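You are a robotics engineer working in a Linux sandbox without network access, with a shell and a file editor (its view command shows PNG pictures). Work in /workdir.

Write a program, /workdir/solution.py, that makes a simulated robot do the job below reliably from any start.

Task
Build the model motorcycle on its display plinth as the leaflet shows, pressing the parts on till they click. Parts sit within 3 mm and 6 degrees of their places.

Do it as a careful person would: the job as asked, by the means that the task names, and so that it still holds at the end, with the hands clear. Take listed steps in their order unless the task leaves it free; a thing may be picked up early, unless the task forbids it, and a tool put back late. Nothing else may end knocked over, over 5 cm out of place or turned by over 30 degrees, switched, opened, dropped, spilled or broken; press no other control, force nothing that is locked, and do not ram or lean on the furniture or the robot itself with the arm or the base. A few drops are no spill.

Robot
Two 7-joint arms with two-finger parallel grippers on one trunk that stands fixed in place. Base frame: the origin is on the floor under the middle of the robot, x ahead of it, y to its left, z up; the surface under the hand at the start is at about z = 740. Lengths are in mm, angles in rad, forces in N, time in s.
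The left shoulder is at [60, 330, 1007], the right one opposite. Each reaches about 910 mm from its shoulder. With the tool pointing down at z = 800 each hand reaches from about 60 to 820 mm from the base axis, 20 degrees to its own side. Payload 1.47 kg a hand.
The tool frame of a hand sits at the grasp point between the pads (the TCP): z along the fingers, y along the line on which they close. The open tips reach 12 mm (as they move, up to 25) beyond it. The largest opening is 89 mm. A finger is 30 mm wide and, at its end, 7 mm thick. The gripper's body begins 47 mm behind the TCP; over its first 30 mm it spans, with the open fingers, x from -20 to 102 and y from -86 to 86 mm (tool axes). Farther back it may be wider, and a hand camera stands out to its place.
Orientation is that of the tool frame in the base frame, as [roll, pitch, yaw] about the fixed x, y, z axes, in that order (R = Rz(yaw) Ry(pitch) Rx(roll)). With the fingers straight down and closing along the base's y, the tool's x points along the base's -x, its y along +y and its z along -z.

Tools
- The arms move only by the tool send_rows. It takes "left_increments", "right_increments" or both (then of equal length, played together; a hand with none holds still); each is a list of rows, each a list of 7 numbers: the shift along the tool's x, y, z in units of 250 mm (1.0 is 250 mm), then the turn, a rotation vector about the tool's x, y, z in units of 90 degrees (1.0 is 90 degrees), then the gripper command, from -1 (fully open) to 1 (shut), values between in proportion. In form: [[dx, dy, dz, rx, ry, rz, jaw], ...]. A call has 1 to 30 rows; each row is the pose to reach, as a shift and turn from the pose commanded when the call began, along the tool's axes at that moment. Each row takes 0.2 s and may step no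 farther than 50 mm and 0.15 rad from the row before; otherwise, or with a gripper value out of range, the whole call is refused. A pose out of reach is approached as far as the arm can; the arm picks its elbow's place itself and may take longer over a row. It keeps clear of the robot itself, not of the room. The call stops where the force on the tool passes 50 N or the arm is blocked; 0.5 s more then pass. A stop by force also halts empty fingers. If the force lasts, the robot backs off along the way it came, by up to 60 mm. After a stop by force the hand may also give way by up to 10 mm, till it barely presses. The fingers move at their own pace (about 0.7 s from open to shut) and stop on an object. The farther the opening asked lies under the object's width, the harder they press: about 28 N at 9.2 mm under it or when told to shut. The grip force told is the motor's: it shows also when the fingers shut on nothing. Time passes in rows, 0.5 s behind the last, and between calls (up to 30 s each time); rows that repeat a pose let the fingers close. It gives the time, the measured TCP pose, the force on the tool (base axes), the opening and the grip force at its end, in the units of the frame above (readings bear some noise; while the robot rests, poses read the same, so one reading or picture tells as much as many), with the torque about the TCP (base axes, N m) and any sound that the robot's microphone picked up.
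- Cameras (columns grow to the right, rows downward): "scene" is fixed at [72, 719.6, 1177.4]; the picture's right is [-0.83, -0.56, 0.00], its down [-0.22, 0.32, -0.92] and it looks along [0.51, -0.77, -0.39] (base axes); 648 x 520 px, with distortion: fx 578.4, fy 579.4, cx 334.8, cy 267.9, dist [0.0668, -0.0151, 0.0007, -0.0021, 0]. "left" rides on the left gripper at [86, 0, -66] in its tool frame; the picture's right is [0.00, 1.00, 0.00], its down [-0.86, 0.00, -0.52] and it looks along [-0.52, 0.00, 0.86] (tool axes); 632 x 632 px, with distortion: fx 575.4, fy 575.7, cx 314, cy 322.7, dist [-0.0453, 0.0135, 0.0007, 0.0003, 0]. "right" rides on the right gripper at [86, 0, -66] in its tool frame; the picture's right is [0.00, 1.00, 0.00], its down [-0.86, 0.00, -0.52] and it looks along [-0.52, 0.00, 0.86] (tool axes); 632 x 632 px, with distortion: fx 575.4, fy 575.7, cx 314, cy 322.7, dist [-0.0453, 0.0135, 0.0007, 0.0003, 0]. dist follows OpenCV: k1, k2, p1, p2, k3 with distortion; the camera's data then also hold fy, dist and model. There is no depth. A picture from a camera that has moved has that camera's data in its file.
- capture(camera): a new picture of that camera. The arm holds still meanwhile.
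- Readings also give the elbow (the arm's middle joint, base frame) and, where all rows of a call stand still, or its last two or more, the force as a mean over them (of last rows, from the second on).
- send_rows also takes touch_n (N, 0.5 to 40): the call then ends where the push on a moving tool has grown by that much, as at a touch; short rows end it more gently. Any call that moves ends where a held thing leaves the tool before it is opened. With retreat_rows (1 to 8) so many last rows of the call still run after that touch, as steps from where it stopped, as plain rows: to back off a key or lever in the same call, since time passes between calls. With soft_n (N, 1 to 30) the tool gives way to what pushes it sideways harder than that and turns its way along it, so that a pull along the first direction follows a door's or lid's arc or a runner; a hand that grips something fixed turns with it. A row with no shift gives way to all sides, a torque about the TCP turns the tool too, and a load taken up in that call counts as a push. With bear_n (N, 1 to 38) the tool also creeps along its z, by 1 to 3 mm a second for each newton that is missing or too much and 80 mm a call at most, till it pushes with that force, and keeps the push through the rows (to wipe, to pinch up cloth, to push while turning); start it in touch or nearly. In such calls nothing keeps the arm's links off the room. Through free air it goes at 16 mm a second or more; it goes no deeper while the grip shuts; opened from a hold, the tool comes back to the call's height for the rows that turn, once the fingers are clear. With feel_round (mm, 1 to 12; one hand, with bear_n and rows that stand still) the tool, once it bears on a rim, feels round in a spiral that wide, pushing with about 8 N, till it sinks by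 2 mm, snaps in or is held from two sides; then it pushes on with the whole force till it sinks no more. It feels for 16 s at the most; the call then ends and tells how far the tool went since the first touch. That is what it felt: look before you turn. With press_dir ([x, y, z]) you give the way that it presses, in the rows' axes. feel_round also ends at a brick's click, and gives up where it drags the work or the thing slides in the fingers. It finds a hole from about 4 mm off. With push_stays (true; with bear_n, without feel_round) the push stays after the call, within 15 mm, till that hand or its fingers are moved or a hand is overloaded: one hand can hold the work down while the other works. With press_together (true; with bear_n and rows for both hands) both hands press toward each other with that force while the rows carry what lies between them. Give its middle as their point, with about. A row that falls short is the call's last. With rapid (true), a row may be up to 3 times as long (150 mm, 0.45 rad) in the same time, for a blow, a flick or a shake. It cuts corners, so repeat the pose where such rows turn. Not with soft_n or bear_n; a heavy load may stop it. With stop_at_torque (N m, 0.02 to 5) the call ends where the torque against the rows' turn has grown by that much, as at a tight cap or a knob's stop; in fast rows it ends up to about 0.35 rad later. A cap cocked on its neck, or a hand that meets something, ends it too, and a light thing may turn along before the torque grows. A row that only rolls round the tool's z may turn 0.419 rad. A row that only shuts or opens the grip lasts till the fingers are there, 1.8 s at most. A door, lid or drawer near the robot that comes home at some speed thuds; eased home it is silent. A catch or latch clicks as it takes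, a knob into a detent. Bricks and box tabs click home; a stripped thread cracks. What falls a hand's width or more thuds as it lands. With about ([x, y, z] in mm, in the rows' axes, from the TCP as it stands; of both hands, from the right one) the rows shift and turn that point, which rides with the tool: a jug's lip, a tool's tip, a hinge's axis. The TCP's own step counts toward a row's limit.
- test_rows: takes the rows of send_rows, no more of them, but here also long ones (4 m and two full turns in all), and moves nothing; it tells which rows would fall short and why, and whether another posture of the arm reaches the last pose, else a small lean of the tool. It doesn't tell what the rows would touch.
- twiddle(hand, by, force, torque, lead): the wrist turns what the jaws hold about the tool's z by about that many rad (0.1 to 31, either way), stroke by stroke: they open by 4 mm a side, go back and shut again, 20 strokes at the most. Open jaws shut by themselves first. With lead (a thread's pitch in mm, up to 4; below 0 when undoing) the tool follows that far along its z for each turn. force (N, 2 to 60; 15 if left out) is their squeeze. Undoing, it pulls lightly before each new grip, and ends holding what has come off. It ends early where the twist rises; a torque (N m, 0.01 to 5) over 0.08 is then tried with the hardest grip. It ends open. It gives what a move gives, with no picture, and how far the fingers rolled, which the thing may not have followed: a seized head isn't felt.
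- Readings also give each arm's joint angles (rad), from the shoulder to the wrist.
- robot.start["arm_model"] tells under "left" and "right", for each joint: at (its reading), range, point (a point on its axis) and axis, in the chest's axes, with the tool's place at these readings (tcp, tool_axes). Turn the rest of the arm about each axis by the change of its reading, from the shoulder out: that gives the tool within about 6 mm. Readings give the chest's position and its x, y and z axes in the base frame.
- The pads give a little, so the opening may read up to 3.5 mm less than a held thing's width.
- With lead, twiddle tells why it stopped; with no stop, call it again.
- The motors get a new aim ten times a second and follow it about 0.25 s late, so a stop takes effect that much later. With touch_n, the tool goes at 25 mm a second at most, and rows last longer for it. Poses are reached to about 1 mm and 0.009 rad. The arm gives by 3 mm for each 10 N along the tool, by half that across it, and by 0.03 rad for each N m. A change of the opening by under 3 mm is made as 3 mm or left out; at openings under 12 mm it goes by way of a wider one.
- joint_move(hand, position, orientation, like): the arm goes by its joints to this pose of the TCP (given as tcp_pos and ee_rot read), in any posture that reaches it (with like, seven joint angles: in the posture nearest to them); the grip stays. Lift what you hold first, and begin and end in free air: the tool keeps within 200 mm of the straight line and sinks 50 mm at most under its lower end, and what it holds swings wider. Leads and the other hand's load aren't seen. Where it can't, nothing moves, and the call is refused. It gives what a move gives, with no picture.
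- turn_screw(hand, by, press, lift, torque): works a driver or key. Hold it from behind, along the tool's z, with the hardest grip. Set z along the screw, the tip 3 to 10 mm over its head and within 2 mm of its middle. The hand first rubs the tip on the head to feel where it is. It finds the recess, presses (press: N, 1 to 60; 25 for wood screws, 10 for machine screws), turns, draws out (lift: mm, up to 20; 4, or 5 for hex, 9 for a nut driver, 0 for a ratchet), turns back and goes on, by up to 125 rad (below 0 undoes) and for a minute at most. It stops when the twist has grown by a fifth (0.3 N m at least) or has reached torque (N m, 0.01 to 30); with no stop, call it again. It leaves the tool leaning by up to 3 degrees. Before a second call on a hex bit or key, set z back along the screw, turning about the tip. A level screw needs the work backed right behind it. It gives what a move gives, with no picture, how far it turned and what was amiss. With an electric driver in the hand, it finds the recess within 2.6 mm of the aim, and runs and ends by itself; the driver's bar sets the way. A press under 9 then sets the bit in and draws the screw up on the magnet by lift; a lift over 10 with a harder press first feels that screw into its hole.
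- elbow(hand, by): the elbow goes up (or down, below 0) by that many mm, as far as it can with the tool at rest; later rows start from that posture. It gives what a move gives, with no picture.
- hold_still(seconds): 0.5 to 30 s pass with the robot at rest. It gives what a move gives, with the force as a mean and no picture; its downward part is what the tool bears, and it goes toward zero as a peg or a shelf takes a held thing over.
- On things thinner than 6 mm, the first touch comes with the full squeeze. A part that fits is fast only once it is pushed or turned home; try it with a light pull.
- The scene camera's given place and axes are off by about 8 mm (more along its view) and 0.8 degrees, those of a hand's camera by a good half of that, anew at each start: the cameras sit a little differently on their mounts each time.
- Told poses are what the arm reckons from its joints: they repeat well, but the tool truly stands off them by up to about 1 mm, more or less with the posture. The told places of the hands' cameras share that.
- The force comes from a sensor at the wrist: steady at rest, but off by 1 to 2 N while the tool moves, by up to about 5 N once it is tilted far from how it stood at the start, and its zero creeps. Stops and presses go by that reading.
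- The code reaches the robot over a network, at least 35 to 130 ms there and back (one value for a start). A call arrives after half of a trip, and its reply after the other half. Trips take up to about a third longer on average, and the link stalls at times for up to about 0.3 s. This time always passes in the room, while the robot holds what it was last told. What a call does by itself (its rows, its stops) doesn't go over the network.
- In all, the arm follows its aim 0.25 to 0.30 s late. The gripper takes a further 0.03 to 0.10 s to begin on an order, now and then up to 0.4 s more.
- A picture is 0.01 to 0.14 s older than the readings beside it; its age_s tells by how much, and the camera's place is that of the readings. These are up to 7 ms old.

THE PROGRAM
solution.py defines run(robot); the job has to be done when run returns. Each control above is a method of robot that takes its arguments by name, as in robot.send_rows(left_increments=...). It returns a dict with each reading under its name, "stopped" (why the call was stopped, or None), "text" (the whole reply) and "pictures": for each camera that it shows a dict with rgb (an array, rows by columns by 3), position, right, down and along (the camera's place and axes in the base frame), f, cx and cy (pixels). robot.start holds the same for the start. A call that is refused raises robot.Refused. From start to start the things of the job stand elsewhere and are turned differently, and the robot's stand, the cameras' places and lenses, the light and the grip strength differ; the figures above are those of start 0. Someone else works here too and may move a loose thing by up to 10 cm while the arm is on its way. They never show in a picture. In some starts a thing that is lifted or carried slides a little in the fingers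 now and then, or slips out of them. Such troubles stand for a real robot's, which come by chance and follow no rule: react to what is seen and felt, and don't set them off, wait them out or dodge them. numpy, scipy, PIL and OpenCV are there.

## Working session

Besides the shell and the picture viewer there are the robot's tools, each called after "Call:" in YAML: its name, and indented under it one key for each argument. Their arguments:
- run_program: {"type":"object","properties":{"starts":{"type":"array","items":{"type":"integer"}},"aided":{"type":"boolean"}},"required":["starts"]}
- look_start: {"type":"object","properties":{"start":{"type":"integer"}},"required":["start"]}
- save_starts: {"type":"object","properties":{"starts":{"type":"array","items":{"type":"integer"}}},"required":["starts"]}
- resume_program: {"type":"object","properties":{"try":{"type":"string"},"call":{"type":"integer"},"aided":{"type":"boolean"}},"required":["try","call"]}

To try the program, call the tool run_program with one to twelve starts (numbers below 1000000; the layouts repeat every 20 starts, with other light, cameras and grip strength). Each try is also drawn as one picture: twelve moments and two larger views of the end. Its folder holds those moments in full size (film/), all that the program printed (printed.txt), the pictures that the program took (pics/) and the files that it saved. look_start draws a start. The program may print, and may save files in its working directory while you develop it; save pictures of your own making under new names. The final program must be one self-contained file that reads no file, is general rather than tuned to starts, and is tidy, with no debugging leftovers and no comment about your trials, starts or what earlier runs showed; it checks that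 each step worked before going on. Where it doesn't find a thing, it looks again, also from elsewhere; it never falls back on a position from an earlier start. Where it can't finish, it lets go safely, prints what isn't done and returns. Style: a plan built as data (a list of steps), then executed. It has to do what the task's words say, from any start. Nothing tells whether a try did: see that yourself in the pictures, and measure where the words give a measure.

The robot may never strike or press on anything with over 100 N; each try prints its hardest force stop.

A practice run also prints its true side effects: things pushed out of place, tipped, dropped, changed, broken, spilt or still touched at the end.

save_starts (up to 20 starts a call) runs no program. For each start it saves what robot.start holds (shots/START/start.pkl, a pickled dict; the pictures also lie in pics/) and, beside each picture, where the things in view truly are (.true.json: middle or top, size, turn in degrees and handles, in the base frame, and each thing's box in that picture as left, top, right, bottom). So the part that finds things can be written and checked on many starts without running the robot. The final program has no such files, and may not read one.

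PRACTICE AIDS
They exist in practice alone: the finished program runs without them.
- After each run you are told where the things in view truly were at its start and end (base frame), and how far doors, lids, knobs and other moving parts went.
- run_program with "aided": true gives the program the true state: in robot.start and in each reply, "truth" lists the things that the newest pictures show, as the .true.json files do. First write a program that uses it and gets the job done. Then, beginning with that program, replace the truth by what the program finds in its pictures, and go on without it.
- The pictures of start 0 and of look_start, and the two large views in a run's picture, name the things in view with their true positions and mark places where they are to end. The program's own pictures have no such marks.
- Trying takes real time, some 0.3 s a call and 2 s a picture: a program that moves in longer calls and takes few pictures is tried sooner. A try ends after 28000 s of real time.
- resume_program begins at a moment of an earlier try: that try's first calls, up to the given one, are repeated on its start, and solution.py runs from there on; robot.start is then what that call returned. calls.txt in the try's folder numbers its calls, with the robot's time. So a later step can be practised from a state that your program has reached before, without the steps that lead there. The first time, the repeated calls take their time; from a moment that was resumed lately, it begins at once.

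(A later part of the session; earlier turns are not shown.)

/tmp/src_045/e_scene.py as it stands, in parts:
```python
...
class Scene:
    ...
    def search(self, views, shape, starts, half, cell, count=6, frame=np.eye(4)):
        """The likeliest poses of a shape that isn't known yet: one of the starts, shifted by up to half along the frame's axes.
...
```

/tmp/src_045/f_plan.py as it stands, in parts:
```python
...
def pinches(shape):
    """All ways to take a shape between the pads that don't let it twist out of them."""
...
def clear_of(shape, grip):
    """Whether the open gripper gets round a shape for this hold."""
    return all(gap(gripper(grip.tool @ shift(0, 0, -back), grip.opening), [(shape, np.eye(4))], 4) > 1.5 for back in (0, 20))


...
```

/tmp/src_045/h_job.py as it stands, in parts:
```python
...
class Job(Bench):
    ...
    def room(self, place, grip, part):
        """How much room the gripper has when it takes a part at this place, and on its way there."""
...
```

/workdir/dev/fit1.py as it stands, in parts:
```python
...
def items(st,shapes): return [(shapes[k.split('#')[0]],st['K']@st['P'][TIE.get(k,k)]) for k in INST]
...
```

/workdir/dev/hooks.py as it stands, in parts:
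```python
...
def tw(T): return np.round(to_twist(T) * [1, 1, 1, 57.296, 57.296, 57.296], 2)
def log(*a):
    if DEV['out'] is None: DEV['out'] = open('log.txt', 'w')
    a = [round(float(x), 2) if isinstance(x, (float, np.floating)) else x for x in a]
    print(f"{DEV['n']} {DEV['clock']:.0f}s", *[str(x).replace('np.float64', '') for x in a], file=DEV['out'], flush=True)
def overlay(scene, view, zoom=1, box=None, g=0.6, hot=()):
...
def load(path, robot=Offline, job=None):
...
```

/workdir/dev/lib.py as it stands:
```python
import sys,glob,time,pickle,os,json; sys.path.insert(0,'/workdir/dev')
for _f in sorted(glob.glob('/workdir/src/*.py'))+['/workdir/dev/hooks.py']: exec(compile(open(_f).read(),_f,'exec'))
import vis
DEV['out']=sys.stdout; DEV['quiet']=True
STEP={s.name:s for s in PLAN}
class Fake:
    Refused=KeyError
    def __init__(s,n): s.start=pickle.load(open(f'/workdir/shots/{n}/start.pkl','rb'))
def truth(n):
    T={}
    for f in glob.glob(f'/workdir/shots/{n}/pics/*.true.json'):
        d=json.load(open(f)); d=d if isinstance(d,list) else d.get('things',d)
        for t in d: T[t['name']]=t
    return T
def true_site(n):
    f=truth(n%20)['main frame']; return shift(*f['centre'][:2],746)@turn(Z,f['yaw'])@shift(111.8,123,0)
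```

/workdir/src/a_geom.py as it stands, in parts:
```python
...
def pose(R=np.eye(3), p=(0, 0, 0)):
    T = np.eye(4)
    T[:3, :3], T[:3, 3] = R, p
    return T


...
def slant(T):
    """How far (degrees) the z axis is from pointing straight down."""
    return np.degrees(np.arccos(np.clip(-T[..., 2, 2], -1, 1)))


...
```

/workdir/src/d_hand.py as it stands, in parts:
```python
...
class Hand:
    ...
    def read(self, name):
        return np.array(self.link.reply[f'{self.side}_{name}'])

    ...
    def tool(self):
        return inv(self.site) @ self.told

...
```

Call:
run_program:
  starts: [132,133,134,135,136,137,138,139,140,142,151,146]

```text
start 132: the program ran to its end; ended at 810 s after 630 calls; force stops 0; side effects: none; picture: runs/045_start132/film.png
truly, at the start (base frame, mm): wide wheel middle [603.0, 314.0, 799.0], turned -85.0 degrees; narrow wheel middle [657.0, -323.0, 799.0], turned -85.0 degrees; finned cylinder middle [476.0, -203.0, 765.0], turned -85.0 degrees; finned cylinder middle [414.0, -208.0, 765.0], turned -85.0 degrees; pillion pad middle [397.0, 257.0, 752.0], turned -85.0 degrees; leather pannier middle [326.0, 346.0, 764.0], turned -85.0 degrees; leather pannier middle [334.0, 251.0, 764.0], turned -85.0 degrees; main frame middle [438.0, 91.0, 796.0], turned -85.0 degrees; engine block middle [460.0, -114.0, 771.0], turned -85.0 degrees; twin exhaust middle [357.0, 64.0, 778.0], turned -85.0 degrees; frame backbone middle [514.0, -353.0, 785.0], turned -85.0 degrees; rear fender middle [488.0, 309.0, 776.0], turned -85.0 degrees; painted tank middle [373.0, -111.0, 760.0], turned -85.0 degrees; rider saddle middle [388.0, 355.0, 752.0], turned -85.0 degrees; front fork middle [588.0, -364.0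, 774.0], turned -71.0 degrees; round headlamp middle [409.0, -294.0, 771.0], turned -85.0 degrees
truly, at the end (base frame, mm): wide wheel middle [560.0, 125.0, 815.0], turned -85.0 degrees; narrow wheel middle [583.0, -146.0, 815.0], turned -85.0 degrees; finned cylinder middle [571.0, 1.0, 843.0], turned -85.0 degrees; finned cylinder middle [575.0, -43.0, 843.0], turned -82.0 degrees; pillion pad middle [560.0, 116.0, 883.0], turned -84.0 degrees; leather pannier middle [519.0, 125.0, 844.0], turned -85.0 degrees; leather pannier middle [599.0, 132.0, 844.0], turned -85.0 degrees; main frame middle [566.0, 18.0, 832.0], turned -85.0 degrees; engine block middle [572.0, -3.0, 812.0], turned -85.0 degrees; twin exhaust middle [539.0, 29.0, 818.0], turned -84.0 degrees; frame backbone middle [573.0, -22.0, 886.0], turned -85.0 degrees; rear fender middle [560.0, 123.0, 853.0], turned -85.0 degrees; painted tank middle [574.0, -33.0, 898.0], turned -85.0 degrees; rider saddle middle [566.0, 55.0, 871.0], turned -86.0 degrees; front fork middle [583.0, -135.0, 865.0], turned -85.0 degrees; round headlamp middle [582.0, -123.0, 903.0], turned -85.0 degrees
The motorcycle is built.

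start 133: the program ran to its end; ended at 773 s after 594 calls; force stops 0; side effects: none; picture: runs/045_start133/film.png
truly, at the start (base frame, mm): wide wheel middle [642.0, 317.0, 799.0], turned -83.0 degrees; narrow wheel middle [717.0, -319.0, 799.0], turned -83.0 degrees; finned cylinder middle [532.0, -205.0, 765.0], turned -83.0 degrees; finned cylinder middle [471.0, -212.0, 765.0], turned -83.0 degrees; pillion pad middle [438.0, 252.0, 752.0], turned -83.0 degrees; leather pannier middle [364.0, 339.0, 764.0], turned -83.0 degrees; leather pannier middle [375.0, 245.0, 764.0], turned -83.0 degrees; main frame middle [484.0, 88.0, 796.0], turned -83.0 degrees; engine block middle [513.0, -117.0, 771.0], turned -83.0 degrees; twin exhaust middle [404.0, 58.0, 778.0], turned -83.0 degrees; frame backbone middle [575.0, -354.0, 785.0], turned -83.0 degrees; rear fender middle [527.0, 307.0, 776.0], turned -83.0 degrees; painted tank middle [426.0, -116.0, 760.0], turned -83.0 degrees; rider saddle middle [426.0, 350.0, 752.0], turned -83.0 degrees; front fork middle [648.0, -358.0, 807.0], turned -83.0 degrees; round headlamp middle [468.0, -298.0, 771.0], turned -83.0 degrees
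truly, at the end (base frame, mm): wide wheel middle [607.0, 126.0, 815.0], turned 97.0 degrees; narrow wheel middle [638.0, -144.0, 815.0], turned -84.0 degrees; finned cylinder middle [621.0, 4.0, 843.0], turned -69.0 degrees; finned cylinder middle [626.0, -41.0, 843.0], turned -87.0 degrees; pillion pad middle [607.0, 118.0, 883.0], turned -84.0 degrees; leather pannier middle [567.0, 126.0, 844.0], turned -83.0 degrees; leather pannier middle [646.0, 135.0, 844.0], turned -83.0 degrees; main frame middle [616.0, 21.0, 832.0], turned -83.0 degrees; engine block middle [622.0, 0.0, 812.0], turned -83.0 degrees; twin exhaust middle [588.0, 30.0, 818.0], turned -83.0 degrees; frame backbone middle [624.0, -19.0, 886.0], turned -83.0 degrees; rear fender middle [607.0, 125.0, 853.0], turned -84.0 degrees; painted tank middle [625.0, -30.0, 898.0], turned -84.0 degrees; rider saddle middle [615.0, 57.0, 871.0], turned -84.0 degrees; front fork middle [637.0, -133.0, 865.0], turned -83.0 degrees; round headlamp middle [635.0, -121.0, 903.0], turned -83.0 degrees
The motorcycle is built.

start 134: the program ran to its end; ended at 695 s after 556 calls; force stops 0; side effects: none; picture: runs/045_start134/film.png
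truly, at the start (base frame, mm): wide wheel middle [618.0, 405.0, 799.0], turned -86.0 degrees; narrow wheel middle [666.0, -233.0, 799.0], turned -86.0 degrees; finned cylinder middle [487.0, -111.0, 765.0], turned -86.0 degrees; finned cylinder middle [425.0, -116.0, 765.0], turned -86.0 degrees; pillion pad middle [411.0, 349.0, 752.0], turned -86.0 degrees; leather pannier middle [341.0, 439.0, 764.0], turned -86.0 degrees; leather pannier middle [348.0, 345.0, 764.0], turned -86.0 degrees; main frame middle [451.0, 184.0, 796.0], turned -86.0 degrees; engine block middle [471.0, -22.0, 771.0], turned -86.0 degrees; twin exhaust middle [369.0, 157.0, 778.0], turned -86.0 degrees; frame backbone middle [550.0, -271.0, 754.0], turned 124.0 degrees; rear fender middle [503.0, 401.0, 776.0], turned -86.0 degrees; painted tank middle [384.0, -18.0, 760.0], turned -86.0 degrees; rider saddle middle [404.0, 448.0, 752.0], turned -86.0 degrees; front fork middle [596.0, -268.0, 807.0], turned -86.0 degrees; round headlamp middle [418.0, -201.0, 771.0], turned -86.0 degrees
truly, at the end (base frame, mm): wide wheel middle [575.0, 216.0, 815.0], turned -86.0 degrees; narrow wheel middle [595.0, -55.0, 815.0], turned -86.0 degrees; finned cylinder middle [584.0, 92.0, 843.0], turned -86.0 degrees; finned cylinder middle [588.0, 48.0, 843.0], turned -89.0 degrees; pillion pad middle [575.0, 207.0, 883.0], turned -86.0 degrees; leather pannier middle [534.0, 217.0, 844.0], turned -85.0 degrees; leather pannier middle [614.0, 223.0, 844.0], turned -86.0 degrees; main frame middle [580.0, 110.0, 832.0], turned -86.0 degrees; engine block middle [585.0, 88.0, 812.0], turned -85.0 degrees; twin exhaust middle [552.0, 120.0, 818.0], turned -85.0 degrees; frame backbone middle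 [586.0, 69.0, 886.0], turned -86.0 degrees; rear fender middle [575.0, 214.0, 853.0], turned -86.0 degrees; painted tank middle [587.0, 58.0, 898.0], turned -86.0 degrees; rider saddle middle [580.0, 146.0, 871.0], turned -85.0 degrees; front fork middle [595.0, -45.0, 865.0], turned -85.0 degrees; pullback handlebar middle [590.0, 9.0, 941.0], turned -86.0 degrees
The motorcycle is built.

start 135: the program ran to its end; ended at 633 s after 507 calls; force stops 0; side effects: none; picture: runs/045_start135/film.png
truly, at the start (base frame, mm): wide wheel middle [648.0, 306.0, 799.0], turned -86.0 degrees; narrow wheel middle [689.0, -333.0, 799.0], turned -86.0 degrees; finned cylinder middle [511.0, -209.0, 765.0], turned -86.0 degrees; finned cylinder middle [449.0, -213.0, 765.0], turned -86.0 degrees; pillion pad middle [441.0, 252.0, 752.0], turned -86.0 degrees; leather pannier middle [371.0, 343.0, 764.0], turned -86.0 degrees; leather pannier middle [378.0, 248.0, 764.0], turned -86.0 degrees; main frame middle [479.0, 86.0, 796.0], turned -86.0 degrees; engine block middle [496.0, -120.0, 771.0], turned -86.0 degrees; twin exhaust middle [397.0, 60.0, 778.0], turned -86.0 degrees; frame backbone middle [546.0, -360.0, 785.0], turned -86.0 degrees; rear fender middle [532.0, 302.0, 776.0], turned -86.0 degrees; painted tank middle [409.0, -115.0, 760.0], turned -86.0 degrees; rider saddle middle [434.0, 351.0, 752.0], turned -86.0 degrees; front fork middle [618.0, -368.0, 807.0], turned -86.0 degrees; round headlamp middle [442.0, -299.0, 771.0], turned -86.0 degrees
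truly, at the end (base frame, mm): wide wheel middle [602.0, 117.0, 815.0], turned -86.0 degrees; narrow wheel middle [619.0, -154.0, 815.0], turned -86.0 degrees; finned cylinder middle [609.0, -6.0, 843.0], turned -71.0 degrees; finned cylinder middle [613.0, -51.0, 843.0], turned -89.0 degrees; pillion pad middle [601.0, 108.0, 883.0], turned -86.0 degrees; leather pannier middle [560.0, 118.0, 844.0], turned -86.0 degrees; leather pannier middle [640.0, 124.0, 844.0], turned -86.0 degrees; main frame middle [605.0, 11.0, 832.0], turned -86.0 degrees; engine block middle [611.0, -11.0, 812.0], turned -86.0 degrees; twin exhaust middle [578.0, 22.0, 818.0], turned -86.0 degrees; frame backbone middle [611.0, -29.0, 886.0], turned -86.0 degrees; rear fender middle [601.0, 115.0, 853.0], turned -86.0 degrees; painted tank middle [612.0, -41.0, 898.0], turned -86.0 degrees; rider saddle middle [606.0, 47.0, 871.0], turned -86.0 degrees; front fork middle [619.0, -143.0, 865.0], turned -86.0 degrees; round headlamp middle [618.0, -131.0, 903.0], turned -85.0 degrees
The motorcycle is built.

start 136: the program ran to its end; ended at 644 s after 538 calls; force stops 0; side effects: none; picture: runs/045_start136/film.png
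truly, at the start (base frame, mm): wide wheel middle [585.0, 304.0, 799.0], turned -93.0 degrees; narrow wheel middle [549.0, -335.0, 799.0], turned -93.0 degrees; finned cylinder middle [387.0, -191.0, 765.0], turned -93.0 degrees; finned cylinder middle [325.0, -187.0, 765.0], turned -93.0 degrees; pillion pad middle [373.0, 276.0, 752.0], turned -93.0 degrees; leather pannier middle [316.0, 374.0, 764.0], turned -93.0 degrees; leather pannier middle [310.0, 279.0, 764.0], turned -93.0 degrees; main frame middle [391.0, 106.0, 796.0], turned -93.0 degrees; engine block middle [383.0, -101.0, 771.0], turned -93.0 degrees; twin exhaust middle [306.0, 91.0, 778.0], turned -93.0 degrees; frame backbone middle [403.0, -345.0, 785.0], turned -93.0 degrees; rear fender middle [471.0, 314.0, 776.0], turned -93.0 degrees; painted tank middle [298.0, -85.0, 760.0], turned -93.0 degrees; rider saddle middle [379.0, 374.0, 752.0], turned -93.0 degrees; front fork middle [475.0, -361.0, 807.0], turned -93.0 degrees; round headlamp middle [307.0, -271.0, 771.0], turned -93.0 degrees
truly, at the end (base frame, mm): wide wheel middle [517.0, 123.0, 815.0], turned -93.0 degrees; narrow wheel middle [502.0, -149.0, 815.0], turned -93.0 degrees; finned cylinder middle [511.0, -1.0, 843.0], turned -94.0 degrees; finned cylinder middle [508.0, -45.0, 843.0], turned -97.0 degrees; pillion pad middle [517.0, 114.0, 883.0], turned -94.0 degrees; leather pannier middle [478.0, 129.0, 844.0], turned -93.0 degrees; leather pannier middle [558.0, 124.0, 844.0], turned -93.0 degrees; main frame middle [509.0, 17.0, 832.0], turned -93.0 degrees; engine block middle [511.0, -5.0, 812.0], turned -93.0 degrees; twin exhaust middle [483.0, 31.0, 818.0], turned -93.0 degrees; frame backbone middle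 [509.0, -24.0, 886.0], turned -93.0 degrees; rear fender middle [517.0, 121.0, 853.0], turned -93.0 degrees; painted tank middle [509.0, -35.0, 898.0], turned -93.0 degrees; rider saddle middle [513.0, 53.0, 871.0], turned -93.0 degrees; front fork middle [503.0, -138.0, 865.0], turned -93.0 degrees; round headlamp middle [504.0, -126.0, 903.0], turned -93.0 degrees
The motorcycle is built.

start 137: the program ran to its end; ended at 690 s after 589 calls; force stops 0; side effects: none; picture: runs/045_start137/film.png
truly, at the start (base frame, mm): wide wheel middle [610.0, 294.0, 799.0], turned -88.0 degrees; narrow wheel middle [630.0, -346.0, 799.0], turned -88.0 degrees; finned cylinder middle [456.0, -216.0, 765.0], turned -88.0 degrees; finned cylinder middle [394.0, -218.0, 765.0], turned -88.0 degrees; pillion pad middle [401.0, 247.0, 752.0], turned -88.0 degrees; leather pannier middle [335.0, 340.0, 764.0], turned -88.0 degrees; leather pannier middle [338.0, 245.0, 764.0], turned -88.0 degrees; main frame middle [434.0, 80.0, 796.0], turned -88.0 degrees; engine block middle [444.0, -127.0, 771.0], turned -88.0 degrees; twin exhaust middle [351.0, 57.0, 778.0], turned -88.0 degrees; frame backbone middle [486.0, -368.0, 785.0], turned -88.0 degrees; rear fender middle [495.0, 294.0, 776.0], turned -88.0 degrees; painted tank middle [358.0, -118.0, 760.0], turned -88.0 degrees; rider saddle middle [398.0, 346.0, 752.0], turned -88.0 degrees; front fork middle [558.0, -378.0, 807.0], turned -88.0 degrees; round headlamp middle [384.0, -303.0, 771.0], turned -88.0 degrees
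truly, at the end (base frame, mm): wide wheel middle [559.0, 106.0, 815.0], turned -88.0 degrees; narrow wheel middle [568.0, -166.0, 815.0], turned -88.0 degrees; finned cylinder middle [563.0, -18.0, 843.0], turned -88.0 degrees; finned cylinder middle [564.0, -62.0, 843.0], turned -85.0 degrees; pillion pad middle [559.0, 97.0, 883.0], turned -88.0 degrees; leather pannier middle [519.0, 109.0, 844.0], turned -88.0 degrees; leather pannier middle [599.0, 111.0, 844.0], turned -88.0 degrees; main frame middle [559.0, 0.0, 832.0], turned -88.0 degrees; engine block middle [564.0, -22.0, 812.0], turned -88.0 degrees; twin exhaust middle [533.0, 11.0, 818.0], turned -88.0 degrees; frame backbone middle [564.0, -41.0, 886.0], turned -88.0 degrees; rear fender middle [559.0, 104.0, 853.0], turned -88.0 degrees; painted tank middle [564.0, -52.0, 898.0], turned -88.0 degrees; rider saddle middle [561.0, 36.0, 871.0], turned -88.0 degrees; front fork middle [567.0, -155.0, 865.0], turned -88.0 degrees; round headlamp middle [567.0, -143.0, 903.0], turned -87.0 degrees
The motorcycle is built.

start 138: the program ran to its end; ended at 876 s after 478 calls; force stops 0; side effects: none; picture: runs/045_start138/film.png
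truly, at the start (base frame, mm): wide wheel middle [644.0, 295.0, 799.0], turned -85.0 degrees; narrow wheel middle [697.0, -343.0, 799.0], turned -85.0 degrees; finned cylinder middle [517.0, -223.0, 765.0], turned -85.0 degrees; finned cylinder middle [455.0, -228.0, 765.0], turned -85.0 degrees; pillion pad middle [438.0, 237.0, 752.0], turned -85.0 degrees; leather pannier middle [367.0, 327.0, 764.0], turned -85.0 degrees; leather pannier middle [375.0, 232.0, 764.0], turned -85.0 degrees; main frame middle [479.0, 72.0, 796.0], turned -85.0 degrees; engine block middle [500.0, -134.0, 771.0], turned -85.0 degrees; twin exhaust middle [397.0, 45.0, 778.0], turned -85.0 degrees; frame backbone middle [554.0, -373.0, 785.0], turned -85.0 degrees; rear fender middle [529.0, 289.0, 776.0], turned -85.0 degrees; painted tank middle [414.0, -130.0, 760.0], turned -85.0 degrees; rider saddle middle [429.0, 336.0, 752.0], turned -85.0 degrees; front fork middle [627.0, -379.0, 807.0], turned -85.0 degrees; round headlamp middle [449.0, -314.0, 771.0], turned -85.0 degrees
truly, at the end (base frame, mm): wide wheel middle [599.0, 107.0, 815.0], turned -85.0 degrees; narrow wheel middle [697.0, -343.0, 799.0], turned -85.0 degrees; finned cylinder middle [609.0, -17.0, 843.0], turned -68.0 degrees; finned cylinder middle [613.0, -61.0, 843.0], turned -85.0 degrees; pillion pad middle [438.0, 237.0, 752.0], turned -85.0 degrees; leather pannier middle [367.0, 327.0, 764.0], turned -85.0 degrees; leather pannier middle [375.0, 232.0, 764.0], turned -85.0 degrees; main frame middle [605.0, 0.0, 832.0], turned -85.0 degrees; engine block middle [611.0, -21.0, 812.0], turned -85.0 degrees; twin exhaust middle [535.0, 7.0, 762.0], turned -78.0 degrees; frame backbone middle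 [555.0, -373.0, 785.0], turned -85.0 degrees; rear fender middle [529.0, 289.0, 776.0], turned -85.0 degrees; painted tank middle [414.0, -130.0, 760.0], turned -85.0 degrees; rider saddle middle [429.0, 336.0, 752.0], turned -85.0 degrees; front fork middle [627.0, -379.0, 807.0], turned -85.0 degrees; round headlamp middle [449.0, -314.0, 771.0], turned -85.0 degrees
Not done: there is no way to take the exhaust; the exhaust is not on; the backbone is not on; the fender is not on; the saddle is not on; the tank is not on; the narrow wheel is not on; the fork is not on; the lamp is not on; the handlebar is not on; the right pannier is not on; the left pannier is not on; the pillion pad is not on

start 139: the program ran to its end; ended at 693 s after 597 calls; force stops 0; side effects: none; picture: runs/045_start139/film.png
truly, at the start (base frame, mm): wide wheel middle [660.0, 171.0, 799.0], turned -95.0 degrees; narrow wheel middle [606.0, -467.0, 799.0], turned -95.0 degrees; finned cylinder middle [448.0, -318.0, 765.0], turned -95.0 degrees; finned cylinder middle [386.0, -313.0, 765.0], turned -95.0 degrees; pillion pad middle [447.0, 149.0, 752.0], turned -95.0 degrees; leather pannier middle [393.0, 249.0, 764.0], turned -95.0 degrees; leather pannier middle [385.0, 154.0, 764.0], turned -95.0 degrees; main frame middle [460.0, -21.0, 796.0], turned -95.0 degrees; engine block middle [447.0, -228.0, 771.0], turned -95.0 degrees; twin exhaust middle [375.0, -34.0, 778.0], turned -95.0 degrees; frame backbone middle [460.0, -473.0, 785.0], turned -95.0 degrees; rear fender middle [546.0, 185.0, 776.0], turned -95.0 degrees; painted tank middle [362.0, -210.0, 760.0], turned -95.0 degrees; rider saddle middle [456.0, 263.0, 752.0], turned 178.0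 degrees; front fork middle [531.0, -491.0, 807.0], turned -95.0 degrees; round headlamp middle [366.0, -396.0, 771.0], turned -95.0 degrees
truly, at the end (base frame, mm): wide wheel middle [586.0, -8.0, 815.0], turned -95.0 degrees; narrow wheel middle [563.0, -279.0, 815.0], turned -95.0 degrees; finned cylinder middle [576.0, -131.0, 843.0], turned -79.0 degrees; finned cylinder middle [572.0, -176.0, 843.0], turned -92.0 degrees; pillion pad middle [586.0, -17.0, 883.0], turned -95.0 degrees; leather pannier middle [547.0, -1.0, 844.0], turned -95.0 degrees; leather pannier middle [627.0, -8.0, 844.0], turned -95.0 degrees; main frame middle [574.0, -114.0, 832.0], turned -95.0 degrees; engine block middle [576.0, -136.0, 812.0], turned -95.0 degrees; twin exhaust middle [549.0, -99.0, 818.0], turned -95.0 degrees; frame backbone middle [574.0, -154.0, 886.0], turned -95.0 degrees; rear fender middle [586.0, -10.0, 853.0], turned -95.0 degrees; painted tank middle [573.0, -165.0, 898.0], turned -95.0 degrees; rider saddle middle [580.0, -78.0, 871.0], turned -95.0 degrees; front fork middle [564.0, -268.0, 865.0], turned -95.0 degrees; pullback handlebar middle [569.0, -214.0, 941.0], turned -95.0 degrees
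The motorcycle is built.

start 140: the program ran to its end; ended at 881 s after 719 calls; force stops 0; side effects: none; picture: runs/045_start140/film.png
truly, at the start (base frame, mm): wide wheel middle [680.0, 328.0, 799.0], turned -84.0 degrees; narrow wheel middle [751.0, -308.0, 799.0], turned -84.0 degrees; finned cylinder middle [502.0, -491.0, 753.0], turned -172.0 degrees; finned cylinder middle [505.0, -199.0, 765.0], turned -84.0 degrees; pillion pad middle [476.0, 265.0, 752.0], turned -84.0 degrees; leather pannier middle [402.0, 353.0, 764.0], turned -84.0 degrees; leather pannier middle [413.0, 258.0, 764.0], turned -84.0 degrees; main frame middle [521.0, 101.0, 796.0], turned -84.0 degrees; engine block middle [548.0, -104.0, 771.0], turned -84.0 degrees; twin exhaust middle [440.0, 72.0, 778.0], turned -84.0 degrees; frame backbone middle [609.0, -341.0, 785.0], turned -84.0 degrees; rear fender middle [565.0, 320.0, 776.0], turned -84.0 degrees; painted tank middle [461.0, -102.0, 760.0], turned -84.0 degrees; rider saddle middle [465.0, 364.0, 752.0], turned -84.0 degrees; front fork middle [682.0, -346.0, 807.0], turned -84.0 degrees; round headlamp middle [502.0, -285.0, 771.0], turned -84.0 degrees
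truly, at the end (base frame, mm): wide wheel middle [638.0, 140.0, 815.0], turned -83.0 degrees; narrow wheel middle [669.0, -131.0, 815.0], turned 97.0 degrees; finned cylinder middle [653.0, 17.0, 843.0], turned -2.0 degrees; finned cylinder middle [658.0, -27.0, 843.0], turned -86.0 degrees; pillion pad middle [639.0, 131.0, 883.0], turned -83.0 degrees; leather pannier middle [598.0, 139.0, 844.0], turned -84.0 degrees; leather pannier middle [677.0, 148.0, 844.0], turned -83.0 degrees; main frame middle [647.0, 34.0, 832.0], turned -83.0 degrees; engine block middle [654.0, 13.0, 812.0], turned -83.0 degrees; twin exhaust middle [620.0, 43.0, 818.0], turned -83.0 degrees; frame backbone middle [655.0, -6.0, 886.0], turned -83.0 degrees; rear fender middle [638.0, 138.0, 853.0], turned -84.0 degrees; painted tank middle [657.0, -17.0, 898.0], turned -84.0 degrees; rider saddle middle [646.0, 70.0, 871.0], turned -83.0 degrees; front fork middle [669.0, -120.0, 865.0], turned -83.0 degrees; round headlamp middle [667.0, -107.0, 903.0], turned -84.0 degrees
The motorcycle is built.

start 142: the program ran to its end; ended at 772 s after 639 calls; force stops 0; side effects: none; picture: runs/045_start142/film.png
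truly, at the start (base frame, mm): wide wheel middle [662.0, 174.0, 799.0], turned -93.0 degrees; narrow wheel middle [623.0, -465.0, 799.0], turned -93.0 degrees; finned cylinder middle [462.0, -319.0, 765.0], turned -93.0 degrees; finned cylinder middle [400.0, -316.0, 765.0], turned -93.0 degrees; pillion pad middle [450.0, 147.0, 752.0], turned -93.0 degrees; leather pannier middle [393.0, 246.0, 764.0], turned -93.0 degrees; leather pannier middle [387.0, 151.0, 764.0], turned -93.0 degrees; main frame middle [467.0, -22.0, 796.0], turned -93.0 degrees; engine block middle [458.0, -229.0, 771.0], turned -93.0 degrees; twin exhaust middle [382.0, -38.0, 778.0], turned -93.0 degrees; frame backbone middle [477.0, -474.0, 785.0], turned -93.0 degrees; rear fender middle [547.0, 185.0, 776.0], turned -93.0 degrees; painted tank middle [373.0, -213.0, 760.0], turned -93.0 degrees; rider saddle middle [456.0, 246.0, 752.0], turned -93.0 degrees; front fork middle [529.0, -484.0, 767.0], turned 26.0 degrees; round headlamp middle [382.0, -400.0, 771.0], turned -93.0 degrees
truly, at the end (base frame, mm): wide wheel middle [594.0, -6.0, 815.0], turned -94.0 degrees; narrow wheel middle [577.0, -277.0, 815.0], turned -94.0 degrees; finned cylinder middle [586.0, -129.0, 843.0], turned -93.0 degrees; finned cylinder middle [583.0, -174.0, 843.0], turned -97.0 degrees; pillion pad middle [592.0, -15.0, 883.0], turned -93.0 degrees; leather pannier middle [554.0, 1.0, 844.0], turned -93.0 degrees; leather pannier middle [633.0, -4.0, 844.0], turned -93.0 degrees; main frame middle [584.0, -112.0, 832.0], turned -93.0 degrees; engine block middle [586.0, -134.0, 812.0], turned -94.0 degrees; twin exhaust middle [558.0, -97.0, 818.0], turned -94.0 degrees; frame backbone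 middle [584.0, -152.0, 886.0], turned -93.0 degrees; rear fender middle [593.0, -8.0, 853.0], turned -94.0 degrees; painted tank middle [584.0, -164.0, 898.0], turned -93.0 degrees; rider saddle middle [589.0, -76.0, 871.0], turned -94.0 degrees; front fork middle [577.0, -266.0, 865.0], turned -94.0 degrees; round headlamp middle [578.0, -254.0, 903.0], turned -93.0 degrees
The motorcycle is built.

start 151: the program ran to its end; ended at 623 s after 528 calls; force stops 0; side effects: none; picture: runs/045_start151/film.png
truly, at the start (base frame, mm): wide wheel middle [537.0, 342.0, 799.0], turned -89.0 degrees; narrow wheel middle [547.0, -298.0, 799.0], turned -89.0 degrees; finned cylinder middle [375.0, -166.0, 765.0], turned -89.0 degrees; finned cylinder middle [313.0, -167.0, 765.0], turned -89.0 degrees; pillion pad middle [327.0, 299.0, 752.0], turned -89.0 degrees; leather pannier middle [263.0, 392.0, 764.0], turned -89.0 degrees; leather pannier middle [264.0, 297.0, 764.0], turned -89.0 degrees; main frame middle [357.0, 131.0, 796.0], turned -89.0 degrees; engine block middle [365.0, -76.0, 771.0], turned -89.0 degrees; twin exhaust middle [274.0, 109.0, 778.0], turned -89.0 degrees; frame backbone middle [403.0, -318.0, 785.0], turned -89.0 degrees; rear fender middle [422.0, 344.0, 776.0], turned -89.0 degrees; painted tank middle [278.0, -66.0, 760.0], turned -89.0 degrees; rider saddle middle [326.0, 398.0, 752.0], turned -89.0 degrees; front fork middle [475.0, -329.0, 807.0], turned -89.0 degrees; round headlamp middle [301.0, -252.0, 771.0], turned -89.0 degrees
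truly, at the end (base frame, mm): wide wheel middle [483.0, 155.0, 815.0], turned -89.0 degrees; narrow wheel middle [487.0, -117.0, 815.0], turned -89.0 degrees; finned cylinder middle [485.0, 31.0, 843.0], turned -89.0 degrees; finned cylinder middle [486.0, -13.0, 843.0], turned -86.0 degrees; pillion pad middle [483.0, 146.0, 883.0], turned -89.0 degrees; leather pannier middle [443.0, 158.0, 844.0], turned -88.0 degrees; leather pannier middle [523.0, 160.0, 844.0], turned -89.0 degrees; main frame middle [482.0, 49.0, 832.0], turned -89.0 degrees; engine block middle [486.0, 27.0, 812.0], turned -89.0 degrees; twin exhaust middle [455.0, 61.0, 818.0], turned -89.0 degrees; frame backbone middle [486.0, 8.0, 886.0], turned -89.0 degrees; rear fender middle [483.0, 153.0, 853.0], turned -89.0 degrees; painted tank middle [486.0, -3.0, 898.0], turned -89.0 degrees; rider saddle middle [484.0, 85.0, 871.0], turned -90.0 degrees; front fork middle [487.0, -106.0, 865.0], turned -90.0 degrees; round headlamp middle [487.0, -94.0, 903.0], turned -89.0 degrees
The motorcycle is built.

start 146: the program ran to its end; ended at 715 s after 586 calls; force stops 0; side effects: none; picture: runs/045_start146/film.png
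truly, at the start (base frame, mm): wide wheel middle [639.0, 373.0, 799.0], turned -12.0 degrees; narrow wheel middle [632.0, -414.0, 799.0], turned 86.0 degrees; finned cylinder middle [455.0, -208.0, 765.0], turned -89.0 degrees; finned cylinder middle [393.0, -209.0, 765.0], turned -89.0 degrees; pillion pad middle [407.0, 256.0, 752.0], turned -89.0 degrees; leather pannier middle [342.0, 350.0, 764.0], turned -89.0 degrees; leather pannier middle [344.0, 255.0, 764.0], turned -89.0 degrees; main frame middle [437.0, 89.0, 796.0], turned -89.0 degrees; engine block middle [444.0, -118.0, 771.0], turned -89.0 degrees; twin exhaust middle [354.0, 67.0, 778.0], turned -89.0 degrees; frame backbone middle [483.0, -360.0, 785.0], turned -89.0 degrees; rear fender middle [501.0, 302.0, 776.0], turned -89.0 degrees; painted tank middle [358.0, -109.0, 760.0], turned -89.0 degrees; rider saddle middle [405.0, 355.0, 752.0], turned -89.0 degrees; front fork middle [555.0, -371.0, 807.0], turned -89.0 degrees; round headlamp middle [381.0, -294.0, 771.0], turned -89.0 degrees
truly, at the end (base frame, mm): wide wheel middle [562.0, 114.0, 815.0], turned -89.0 degrees; narrow wheel middle [567.0, -157.0, 815.0], turned 91.0 degrees; finned cylinder middle [564.0, -9.0, 843.0], turned -89.0 degrees; finned cylinder middle [565.0, -54.0, 843.0], turned -86.0 degrees; pillion pad middle [563.0, 106.0, 883.0], turned -89.0 degrees; leather pannier middle [522.0, 118.0, 844.0], turned -89.0 degrees; leather pannier middle [602.0, 119.0, 844.0], turned -89.0 degrees; main frame middle [561.0, 8.0, 832.0], turned -89.0 degrees; engine block middle [565.0, -14.0, 812.0], turned -89.0 degrees; twin exhaust middle [534.0, 20.0, 818.0], turned -89.0 degrees; frame backbone middle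 [565.0, -32.0, 886.0], turned -89.0 degrees; rear fender middle [563.0, 112.0, 853.0], turned -89.0 degrees; painted tank middle [565.0, -44.0, 898.0], turned -89.0 degrees; rider saddle middle [563.0, 44.0, 871.0], turned -89.0 degrees; front fork middle [566.0, -147.0, 865.0], turned -89.0 degrees; pullback handlebar middle [566.0, -93.0, 941.0], turned -89.0 degrees
The motorcycle is built.
```

```bash
cd /workdir; cp -r src /tmp/src_045; grep -a "##### exhaust 0" -A42 runs/045_start138/log.txt | grep -av "short" | cut -c1-190; ls runs/045_start138 | grep -i exh | head -12
```

```text
154 185s ##### exhaust 0
159 193s laid left cost 0.0 [ 0.03  0.01  0.01 -0.06  0.1   0.04] 0.77
162 197s grasped 5.7 5.8 27.4 [-0.08 -0.19  0.01 -0.03  0.29 -0.09]
164 199s slid? 11.0 1.01 0.72 [ 0.37 -0.64 -1.06  0.42 -0.37 -0.29]
164 199s inhand [-0.09 -0.26 -0.57  0.72 -0.09 -0.17] 0.72 plinth [-0.95  0.21  0.16] 0.0
167 202s inhand [ 0.12 -0.05 -0.14  0.05 -0.06  0.15] 0.83 plinth [-0.85  0.22  0.19] 0.87
167 202s at [-0.32 -5.75 93.22 -0.52 -0.28 -0.14]
169 204s slid? 8.08 1.23 0.79 [ 0.74 -0.   -2.59 -0.03  2.45 -2.46]
169 204s inhand [-0.32  0.07 -0.41  0.38  0.1  -1.59] 0.7 plinth [-0.86  0.21  0.22] 0.74
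169 204s at [-1.08 -6.69 16.72  0.38  0.32  1.51]
170 207s height [-0.39  0.32  8.4   0.16 -0.04  0.25] [0. 0. 0.]
171 209s height [ 0.04 -0.33  4.23  0.03  0.11  0.08] [-0.25 -0.58  0.8 ]
171 209s    push 9 [-0.25 -0.58  0.8 ] 0.0 [0. 0.] [0. 0. 0.]
172 210s    push 9 [-0.38 -0.75  5.4 ] 0.2 [ 0.18 -0.22] [0.77 0.59 4.2 ]
173 211s    push 9 [-1.49 -1.95  8.81] 0.4 [ 0.39 -0.13] [1.29 1.14 5.98]
173 211s height [ 0.22 -0.25  3.89  0.27  0.34  0.08] [-1.49 -1.95  8.81]
173 211s    push 12 [-1.49 -1.95  8.81] 0.0 [0. 0.] [1.29 1.14 5.98]
174 212s    push 12 [-1.58 -1.73 11.6 ] -0.0 [-0.02 -0.2 ] [1.78 1.61 7.74]
174 212s height [ 0.26 -0.25  3.89  0.49  0.28  0.08] [-1.58 -1.73 11.6 ]
174 212s    push 15 [-1.58 -1.73 11.6 ] 0.0 [0. 0.] [1.78 1.61 7.74]
175 213s    push 15 [ 0.1  -0.76 12.1 ] 0.1 [-0.01 -0.1 ] [2.31 2.15 9.51]
176 214s    push 15 [-1.22 -2.04 15.41] 0.1 [-0.01 -0.1 ] [ 2.48  2.55 11.1 ]
176 214s height [ 0.33 -0.07  3.79  0.77  0.2  -0.03] [-1.22 -2.04 15.41]
176 214s height [ 0.33 -0.07  3.79  0.77  0.2  -0.03] [-1.22 -2.04 15.41]
176 214s    push 27.0 [-1.22 -2.04 15.41] 0.0 [0. 0.] [ 2.48  2.55 11.1 ]
177 215s    push 27.0 [-1.34 -2.11 19.41] 0.0 [0. 0.] [ 3.12  3.48 14.4 ]
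178 216s    push 27.0 [-1.68 -2.46 24.71] 0.2 [-0.11 -0.09] [ 3.68  4.33 17.5 ]
179 217s    push 27.0 [-0.99 -2.61 25.71] 0.2 [-0.11 -0.09] [ 4.16  5.02 18.76]
180 218s    eased [-0.5   0.15  2.3 ] [0. 0. 0.]
183 221s after [-0.03  1.76 -0.4   0.33 -0.37 -0.31] 0.36 plinth [-0.84  0.23  0.23]
183 221s TROUBLE the exhaust does not sit in its place
196 232s == saved s037_locate_exhaust.pkl cpu 33 MB 255
196 232s recognise exhaust 140 False 365 0.37 [-40.98 -27.74  76.35] [-0.12 -0.11  0.99]
196 232s recognise exhaust 140 True 5512 0.48 [-69.22 122.92  57.79] [-0.19 -0.37  0.91]
s032_v_exhaust_laid.pkl
s033_v_exhaust.pkl
s034_v_exhaust.pkl
s035_v_exhaust.pkl
s036_v_exhaust_after.pkl
s037_locate_exhaust.pkl
s038_close_exhaust.pkl
s039_locate_exhaust.pkl
s040_close_exhaust.pkl
s041_locate_exhaust.pkl
s042_close_exhaust.pkl
s043_locate_exhaust.pkl
```

```bash
cd /workdir; for d in runs/045_start*; do echo "== $d"; grep -a "TROUBLE\|pop'}\|thud\|put down" $d/log.txt | cut -c1-120 | head -8; done
```

```text
== runs/045_start132
93 161s TROUBLE the frame is not where it seemed to be
527 689s TROUBLE the handlebar missed its pegs
== runs/045_start133
45 56s TROUBLE the wide wheel has slid too far in the fingers
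== runs/045_start134
== runs/045_start135
== runs/045_start136
== runs/045_start137
100 110s TROUBLE the engine is not where it seemed to be
== runs/045_start138
183 221s TROUBLE the exhaust does not sit in its place
300 431s TROUBLE there is no way to take the exhaust
322 506s TROUBLE there is no way to take the exhaust
344 554s TROUBLE there is no way to take the exhaust
366 604s TROUBLE there is no way to take the exhaust
388 654s TROUBLE there is no way to take the exhaust
410 703s TROUBLE there is no way to take the exhaust
432 752s TROUBLE there is no way to take the exhaust
== runs/045_start139
501 590s TROUBLE the fingers missed the right pannier
505 594s TROUBLE the right pannier is not where it seemed to be
== runs/045_start140
204 232s TROUBLE the engine has slid too far in the fingers
== runs/045_start142
83 104s TROUBLE the frame is not where it seemed to be
453 538s TROUBLE the fingertips did not find the saddle
== runs/045_start146
== runs/045_start151
279 328s    call send_rows {} {'heard': 'pop'}
```

```bash
cd /workdir/dev; python v.py 045_start138 34 35 36 37,0; grep -a "recognise" ../runs/045_start138/log.txt | head -16 | cut -c1-120
```

```text
196 232s recognise exhaust 140 False 365 0.37 [-40.98 -27.74  76.35] [-0.12 -0.11  0.99]
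196 232s recognise exhaust 140 True 5512 0.48 [-69.22 122.92  57.79] [-0.19 -0.37  0.91]
226 272s recognise exhaust 14 False 365 0.52 [-49.37 -20.1   79.29] [-0.1  -0.08  0.99]
226 272s recognise exhaust 14 True 5512 0.42 [-88.83 144.93  95.28] [-0.45 -0.27 -0.85]
241 314s recognise exhaust 140 False 365 0.47 [-120.74  -84.26    5.84] [ 0.07  0.93 -0.36]
252 330s recognise exhaust 14 False 365 0.37 [-110.89  -71.71   30.03] [-0.02 -0.13  0.99]
252 330s recognise exhaust 14 True 5512 0.39 [-106.54  -61.8    34.43] [-0.08  0.09  0.99]
263 368s recognise exhaust 140 False 365 0.66 [-114.07  -71.86   29.58] [ 0.04 -0.22  0.98]
274 384s recognise exhaust 14 False 365 0.39 [-97.9  -62.28  27.77] [ 0.   -0.03  1.  ]
274 384s recognise exhaust 14 True 5512 0.47 [-101.88  -59.28   31.57] [0.14 0.16 0.98]
284 417s recognise exhaust 140 False 365 0.47 [-45.51 -22.62  73.79] [-0.24  0.    0.97]
300 431s recognise exhaust 14 False 365 0.36 [-41.63 -26.88  71.72] [-0.03 -0.13  0.99]
300 431s recognise exhaust 14 True 5512 0.62 [-61.83 -34.46  21.91] [ 0.04 -0.71  0.7 ]
300 431s recognised at last 0.62
313 470s recognise exhaust 140 False 365 0 [-61.83 -34.46  21.91] [ 0.04 -0.71  0.7 ]
313 470s recognise exhaust 140 True 5512 0.74 [-43.63 -71.08  13.67] [ 0.07  0.8  -0.59]
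```

View /tmp/a.png

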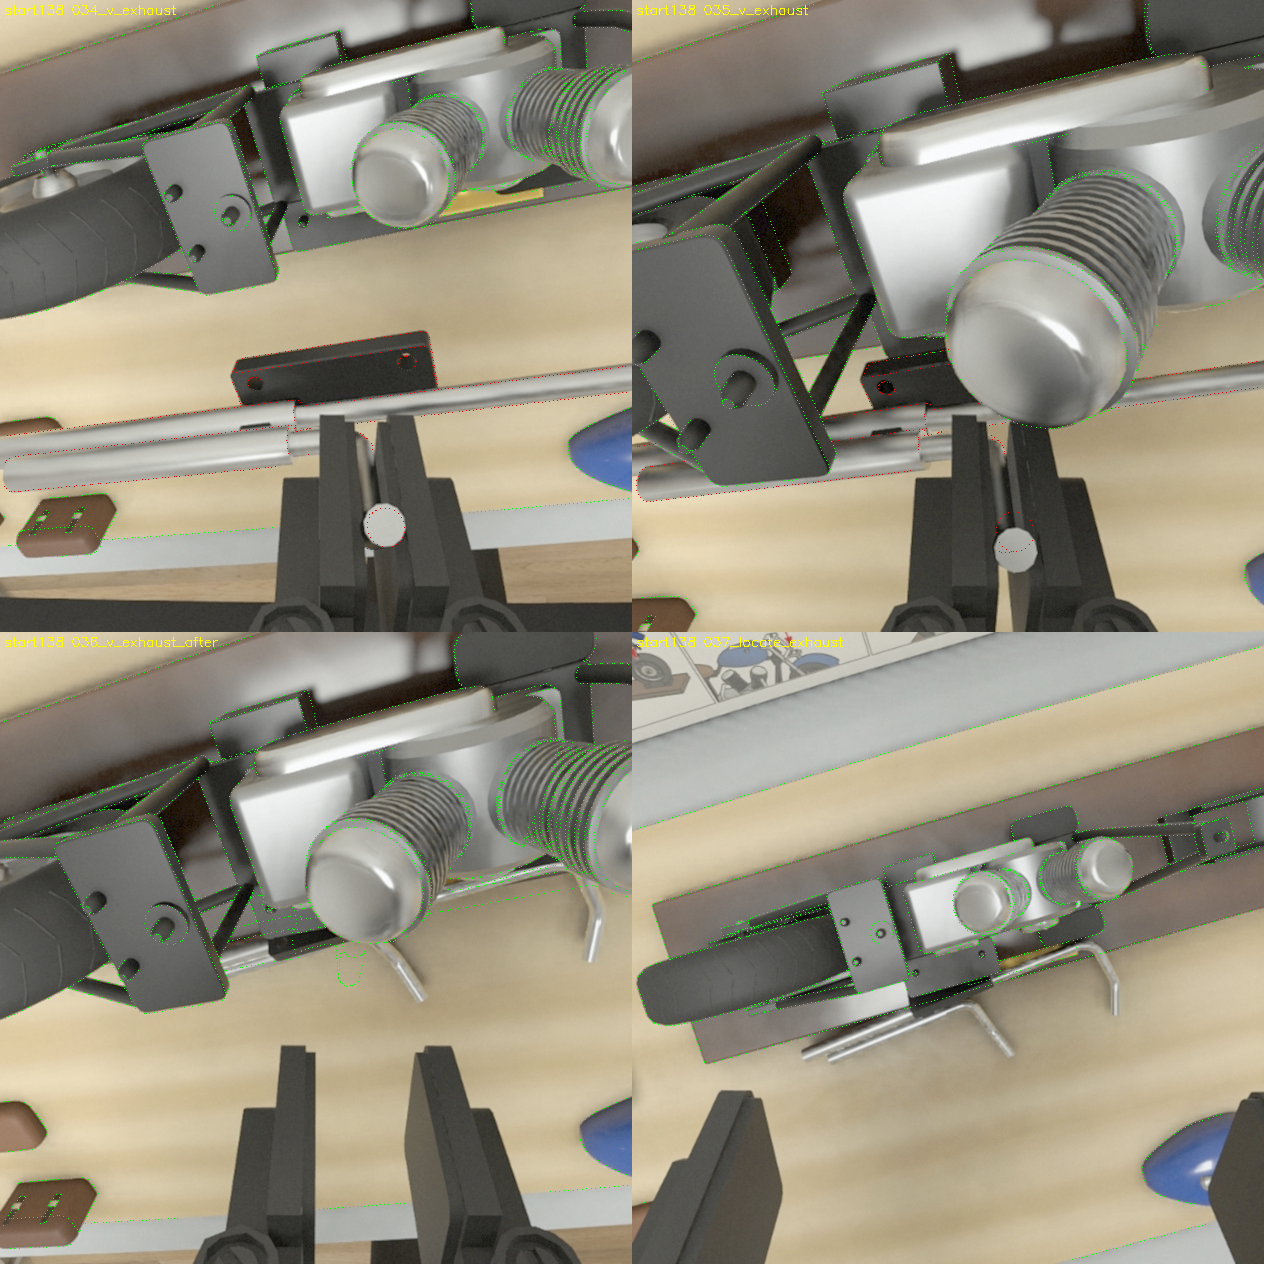

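```bash
cd /workdir/dev; cat > hts.py <<'E'
import glob,re,sys,collections
H=collections.defaultdict(list)
for d in sorted(sum([glob.glob(f'/workdir/runs/{r}_start*') for r in sys.argv[1:]],[])):
    L=open(d+'/log.txt',errors='ignore').read().splitlines(); h=None
    for l in L:
        if '#####' in l: name=l.split('##### ')[1].rsplit(' ',1)[0]
        m=re.search(r'height \[([^\]]*)\]',l)
        if m: h=float(m[1].split()[2])
        if h is not None and (' after ' in l or 'TROUBLE' in l):
            H[name].append((h,'M' if 'missed' in l else '',d[-3:])); h=None
for k,v in H.items():
    v.sort(); print(k.ljust(15),len(v),'min',v[0][0],'med',v[len(v)//2][0],'top',' '.join(f'{h}{m}({d})' for h,m,d in v[-7:]))
E
python hts.py 032 034 041 042 045; cat > t1.py <<'E'
from v import *
fs=sorted(glob.glob('/workdir/runs/045_start138/s*found_exhaust.pkl')); print(fs[:2])
job,(v,)=load(fs[0]); p=job.parts['exhaust']; print(tw(p.pose),p.score)
t=time.time(); P=pinches(p.shape); print(len(P),time.time()-t)
opts=[g for g in P if slant(p.pose@g.tool)<42]; print(len(opts))
from collections import Counter
print(Counter((round(g.width/3)*3) for g in opts))
R=[(job.room(p.pose,g,p),g) for g in opts[::5]]; R.sort(key=lambda e:-e[0])
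for r,g in R[:12]: print(round(r,1),round(g.width,1),tw(p.pose@g.tool),g.tool[:3,3],clear_of(p.shape,g))
cv2.imwrite('/tmp/a.png',overlay(job.scene,v,1.3))
E
python t1.py
```

```text
wide wheel      51 min -0.95 med -0.07 top 0.26(t96) 0.26(t97) 0.27(103) 0.28(131) 0.36(108) 0.39(133) 0.52(118)
frame           51 min 0.6 med 1.28 top 1.73(124) 1.77(102) 1.8(126) 1.84(121) 1.88(119) 1.93(122) 2.96(t81)
engine          51 min 1.19 med 1.93 top 2.25(146) 2.25(t98) 2.27(124) 2.35(106) 2.37(t79) 2.38(t96) 2.49(131)
rear cylinder   57 min -1.16 med 0.19 top 2.12(121) 2.57(118) 4.42M(118) 4.6M(102) 14.28M(118) 14.68M(119) 15.44M(102)
front cylinder  51 min -0.89 med -0.1 top 0.23(112) 0.36(t65) 0.41(t67) 0.42(121) 0.42(t79) 0.49(126) 0.73(134)
exhaust         53 min 0.6 med 1.56 top 2.19(103) 2.32(118) 2.56(102) 2.97(t96) 3.4M(t96) 3.79(138) 5.13M(122)
backbone        50 min -0.59 med 0.52 top 1.09(108) 1.14(130) 1.17(118) 1.23(t62) 1.29(134) 1.35(128) 1.78(112)
fender          50 min -0.22 med 1.11 top 1.42(119) 1.42(142) 1.43(129) 1.49(106) 1.53(t91) 1.81(132) 2.05(131)
saddle          50 min 0.29 med 1.26 top 1.44(t81) 1.45(t91) 1.46(121) 1.5(134) 1.51(110) 1.54(126) 1.79(131)
tank            50 min 0.62 med 1.24 top 1.5(127) 1.52(t79) 1.57(t93) 1.6(t65) 1.62(t62) 1.8(112) 1.83(125)
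narrow wheel    51 min -0.74 med -0.02 top 0.3(121) 0.33(108) 0.35(107) 0.35(122) 0.45(129) 0.75(t81) 1.88M(105)
fork            50 min -0.5 med 0.85 top 1.31(124) 1.32(t69) 1.34(122) 1.39(100) 1.39(142) 1.43(t91) 1.62(t65)
lamp            51 min 0.38 med 1.25 top 1.42(t65) 1.45(133) 1.46(108) 1.49(129) 1.49(146) 1.5(130) 5.01M(112)
handlebar       54 min 0.2 med 1.16 top 1.49(127) 1.49(139) 1.8(131) 4.31M(105) 4.95M(132) 5.5M(103) 5.53M(127)
right pannier   50 min -1.28 med -0.65 top -0.38(103) -0.37(126) -0.33(122) -0.24(123) -0.09(132) 0.16(131) 6.39M(t90)
left pannier    49 min -1.46 med -0.58 top -0.05(124) -0.04(131) -0.04(137) -0.01(119) 0.04(102) 0.07(t81) 0.2(122)
pillion pad     49 min -0.87 med 0.35 top 0.79(136) 0.82(140) 0.83(131) 0.88(146) 0.89(106) 1.05(120) 1.22(125)
['/workdir/runs/045_start138/s047_v_found_exhaust.pkl', '/workdir/runs/045_start138/s050_v_found_exhaust.pkl']
[-47.46 -41.29  27.88 124.84   6.17   7.07] 0.7393446737026479
7227 0.31819963455200195
300
Counter({18: 106, 6: 87, 27: 67, 51: 24, 9: 12, 15: 4})
-1.9 49.6 [ -44.35  -64.09   47.1  -123.19  107.85   18.89] [ 1.2  28.89  7.91] True
-2.5 6.5 [ -55.33  -63.41   51.78 -144.67  -10.1    -0.68] [-9.37 32.    3.26] True
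-2.5 6.5 [ -68.71  -65.08   51.13 -144.67  -10.1    -0.68] [-22.87  32.     3.26] True
-2.8 6.5 [ -62.48  -64.98   52.39 -142.91   -4.03  -19.5 ] [-16.62  33.17   3.26] False
-2.8 26.0 [ -55.48  -65.58   37.78 -144.33  -16.06   18.31] [-10.47  21.76  13.  ] True
-2.9 5.5 [   7.86  -55.21   38.55 -144.67  -10.1    -0.68] [53.63 18.44 12.33] True
-3.4 49.6 [ -46.21  -51.47   53.09  130.78 -115.98   14.4 ] [ 1.2  26.52 -5.99] True
-4.0 5.5 [   3.76  -56.25   39.21 -144.33  -16.06   18.31] [49.47 19.46 12.26] True
-4.3 5.5 [   6.66  -55.7    38.93 -142.91   -4.03  -19.5 ] [52.4  19.   12.35] True
-6.2 5.5 [   3.25  -53.17   34.66 -144.67  -10.1    -0.68] [49.13 13.94 12.3 ] True
-7.6 5.5 [  -1.02  -52.76   33.13 -142.91   -4.03  -19.5 ] [44.87 12.32 12.29] True
-9 26.0 [ -51.17  -64.64   36.84 -144.33  -16.06   18.31] [-6.13 20.6  13.33] True
```

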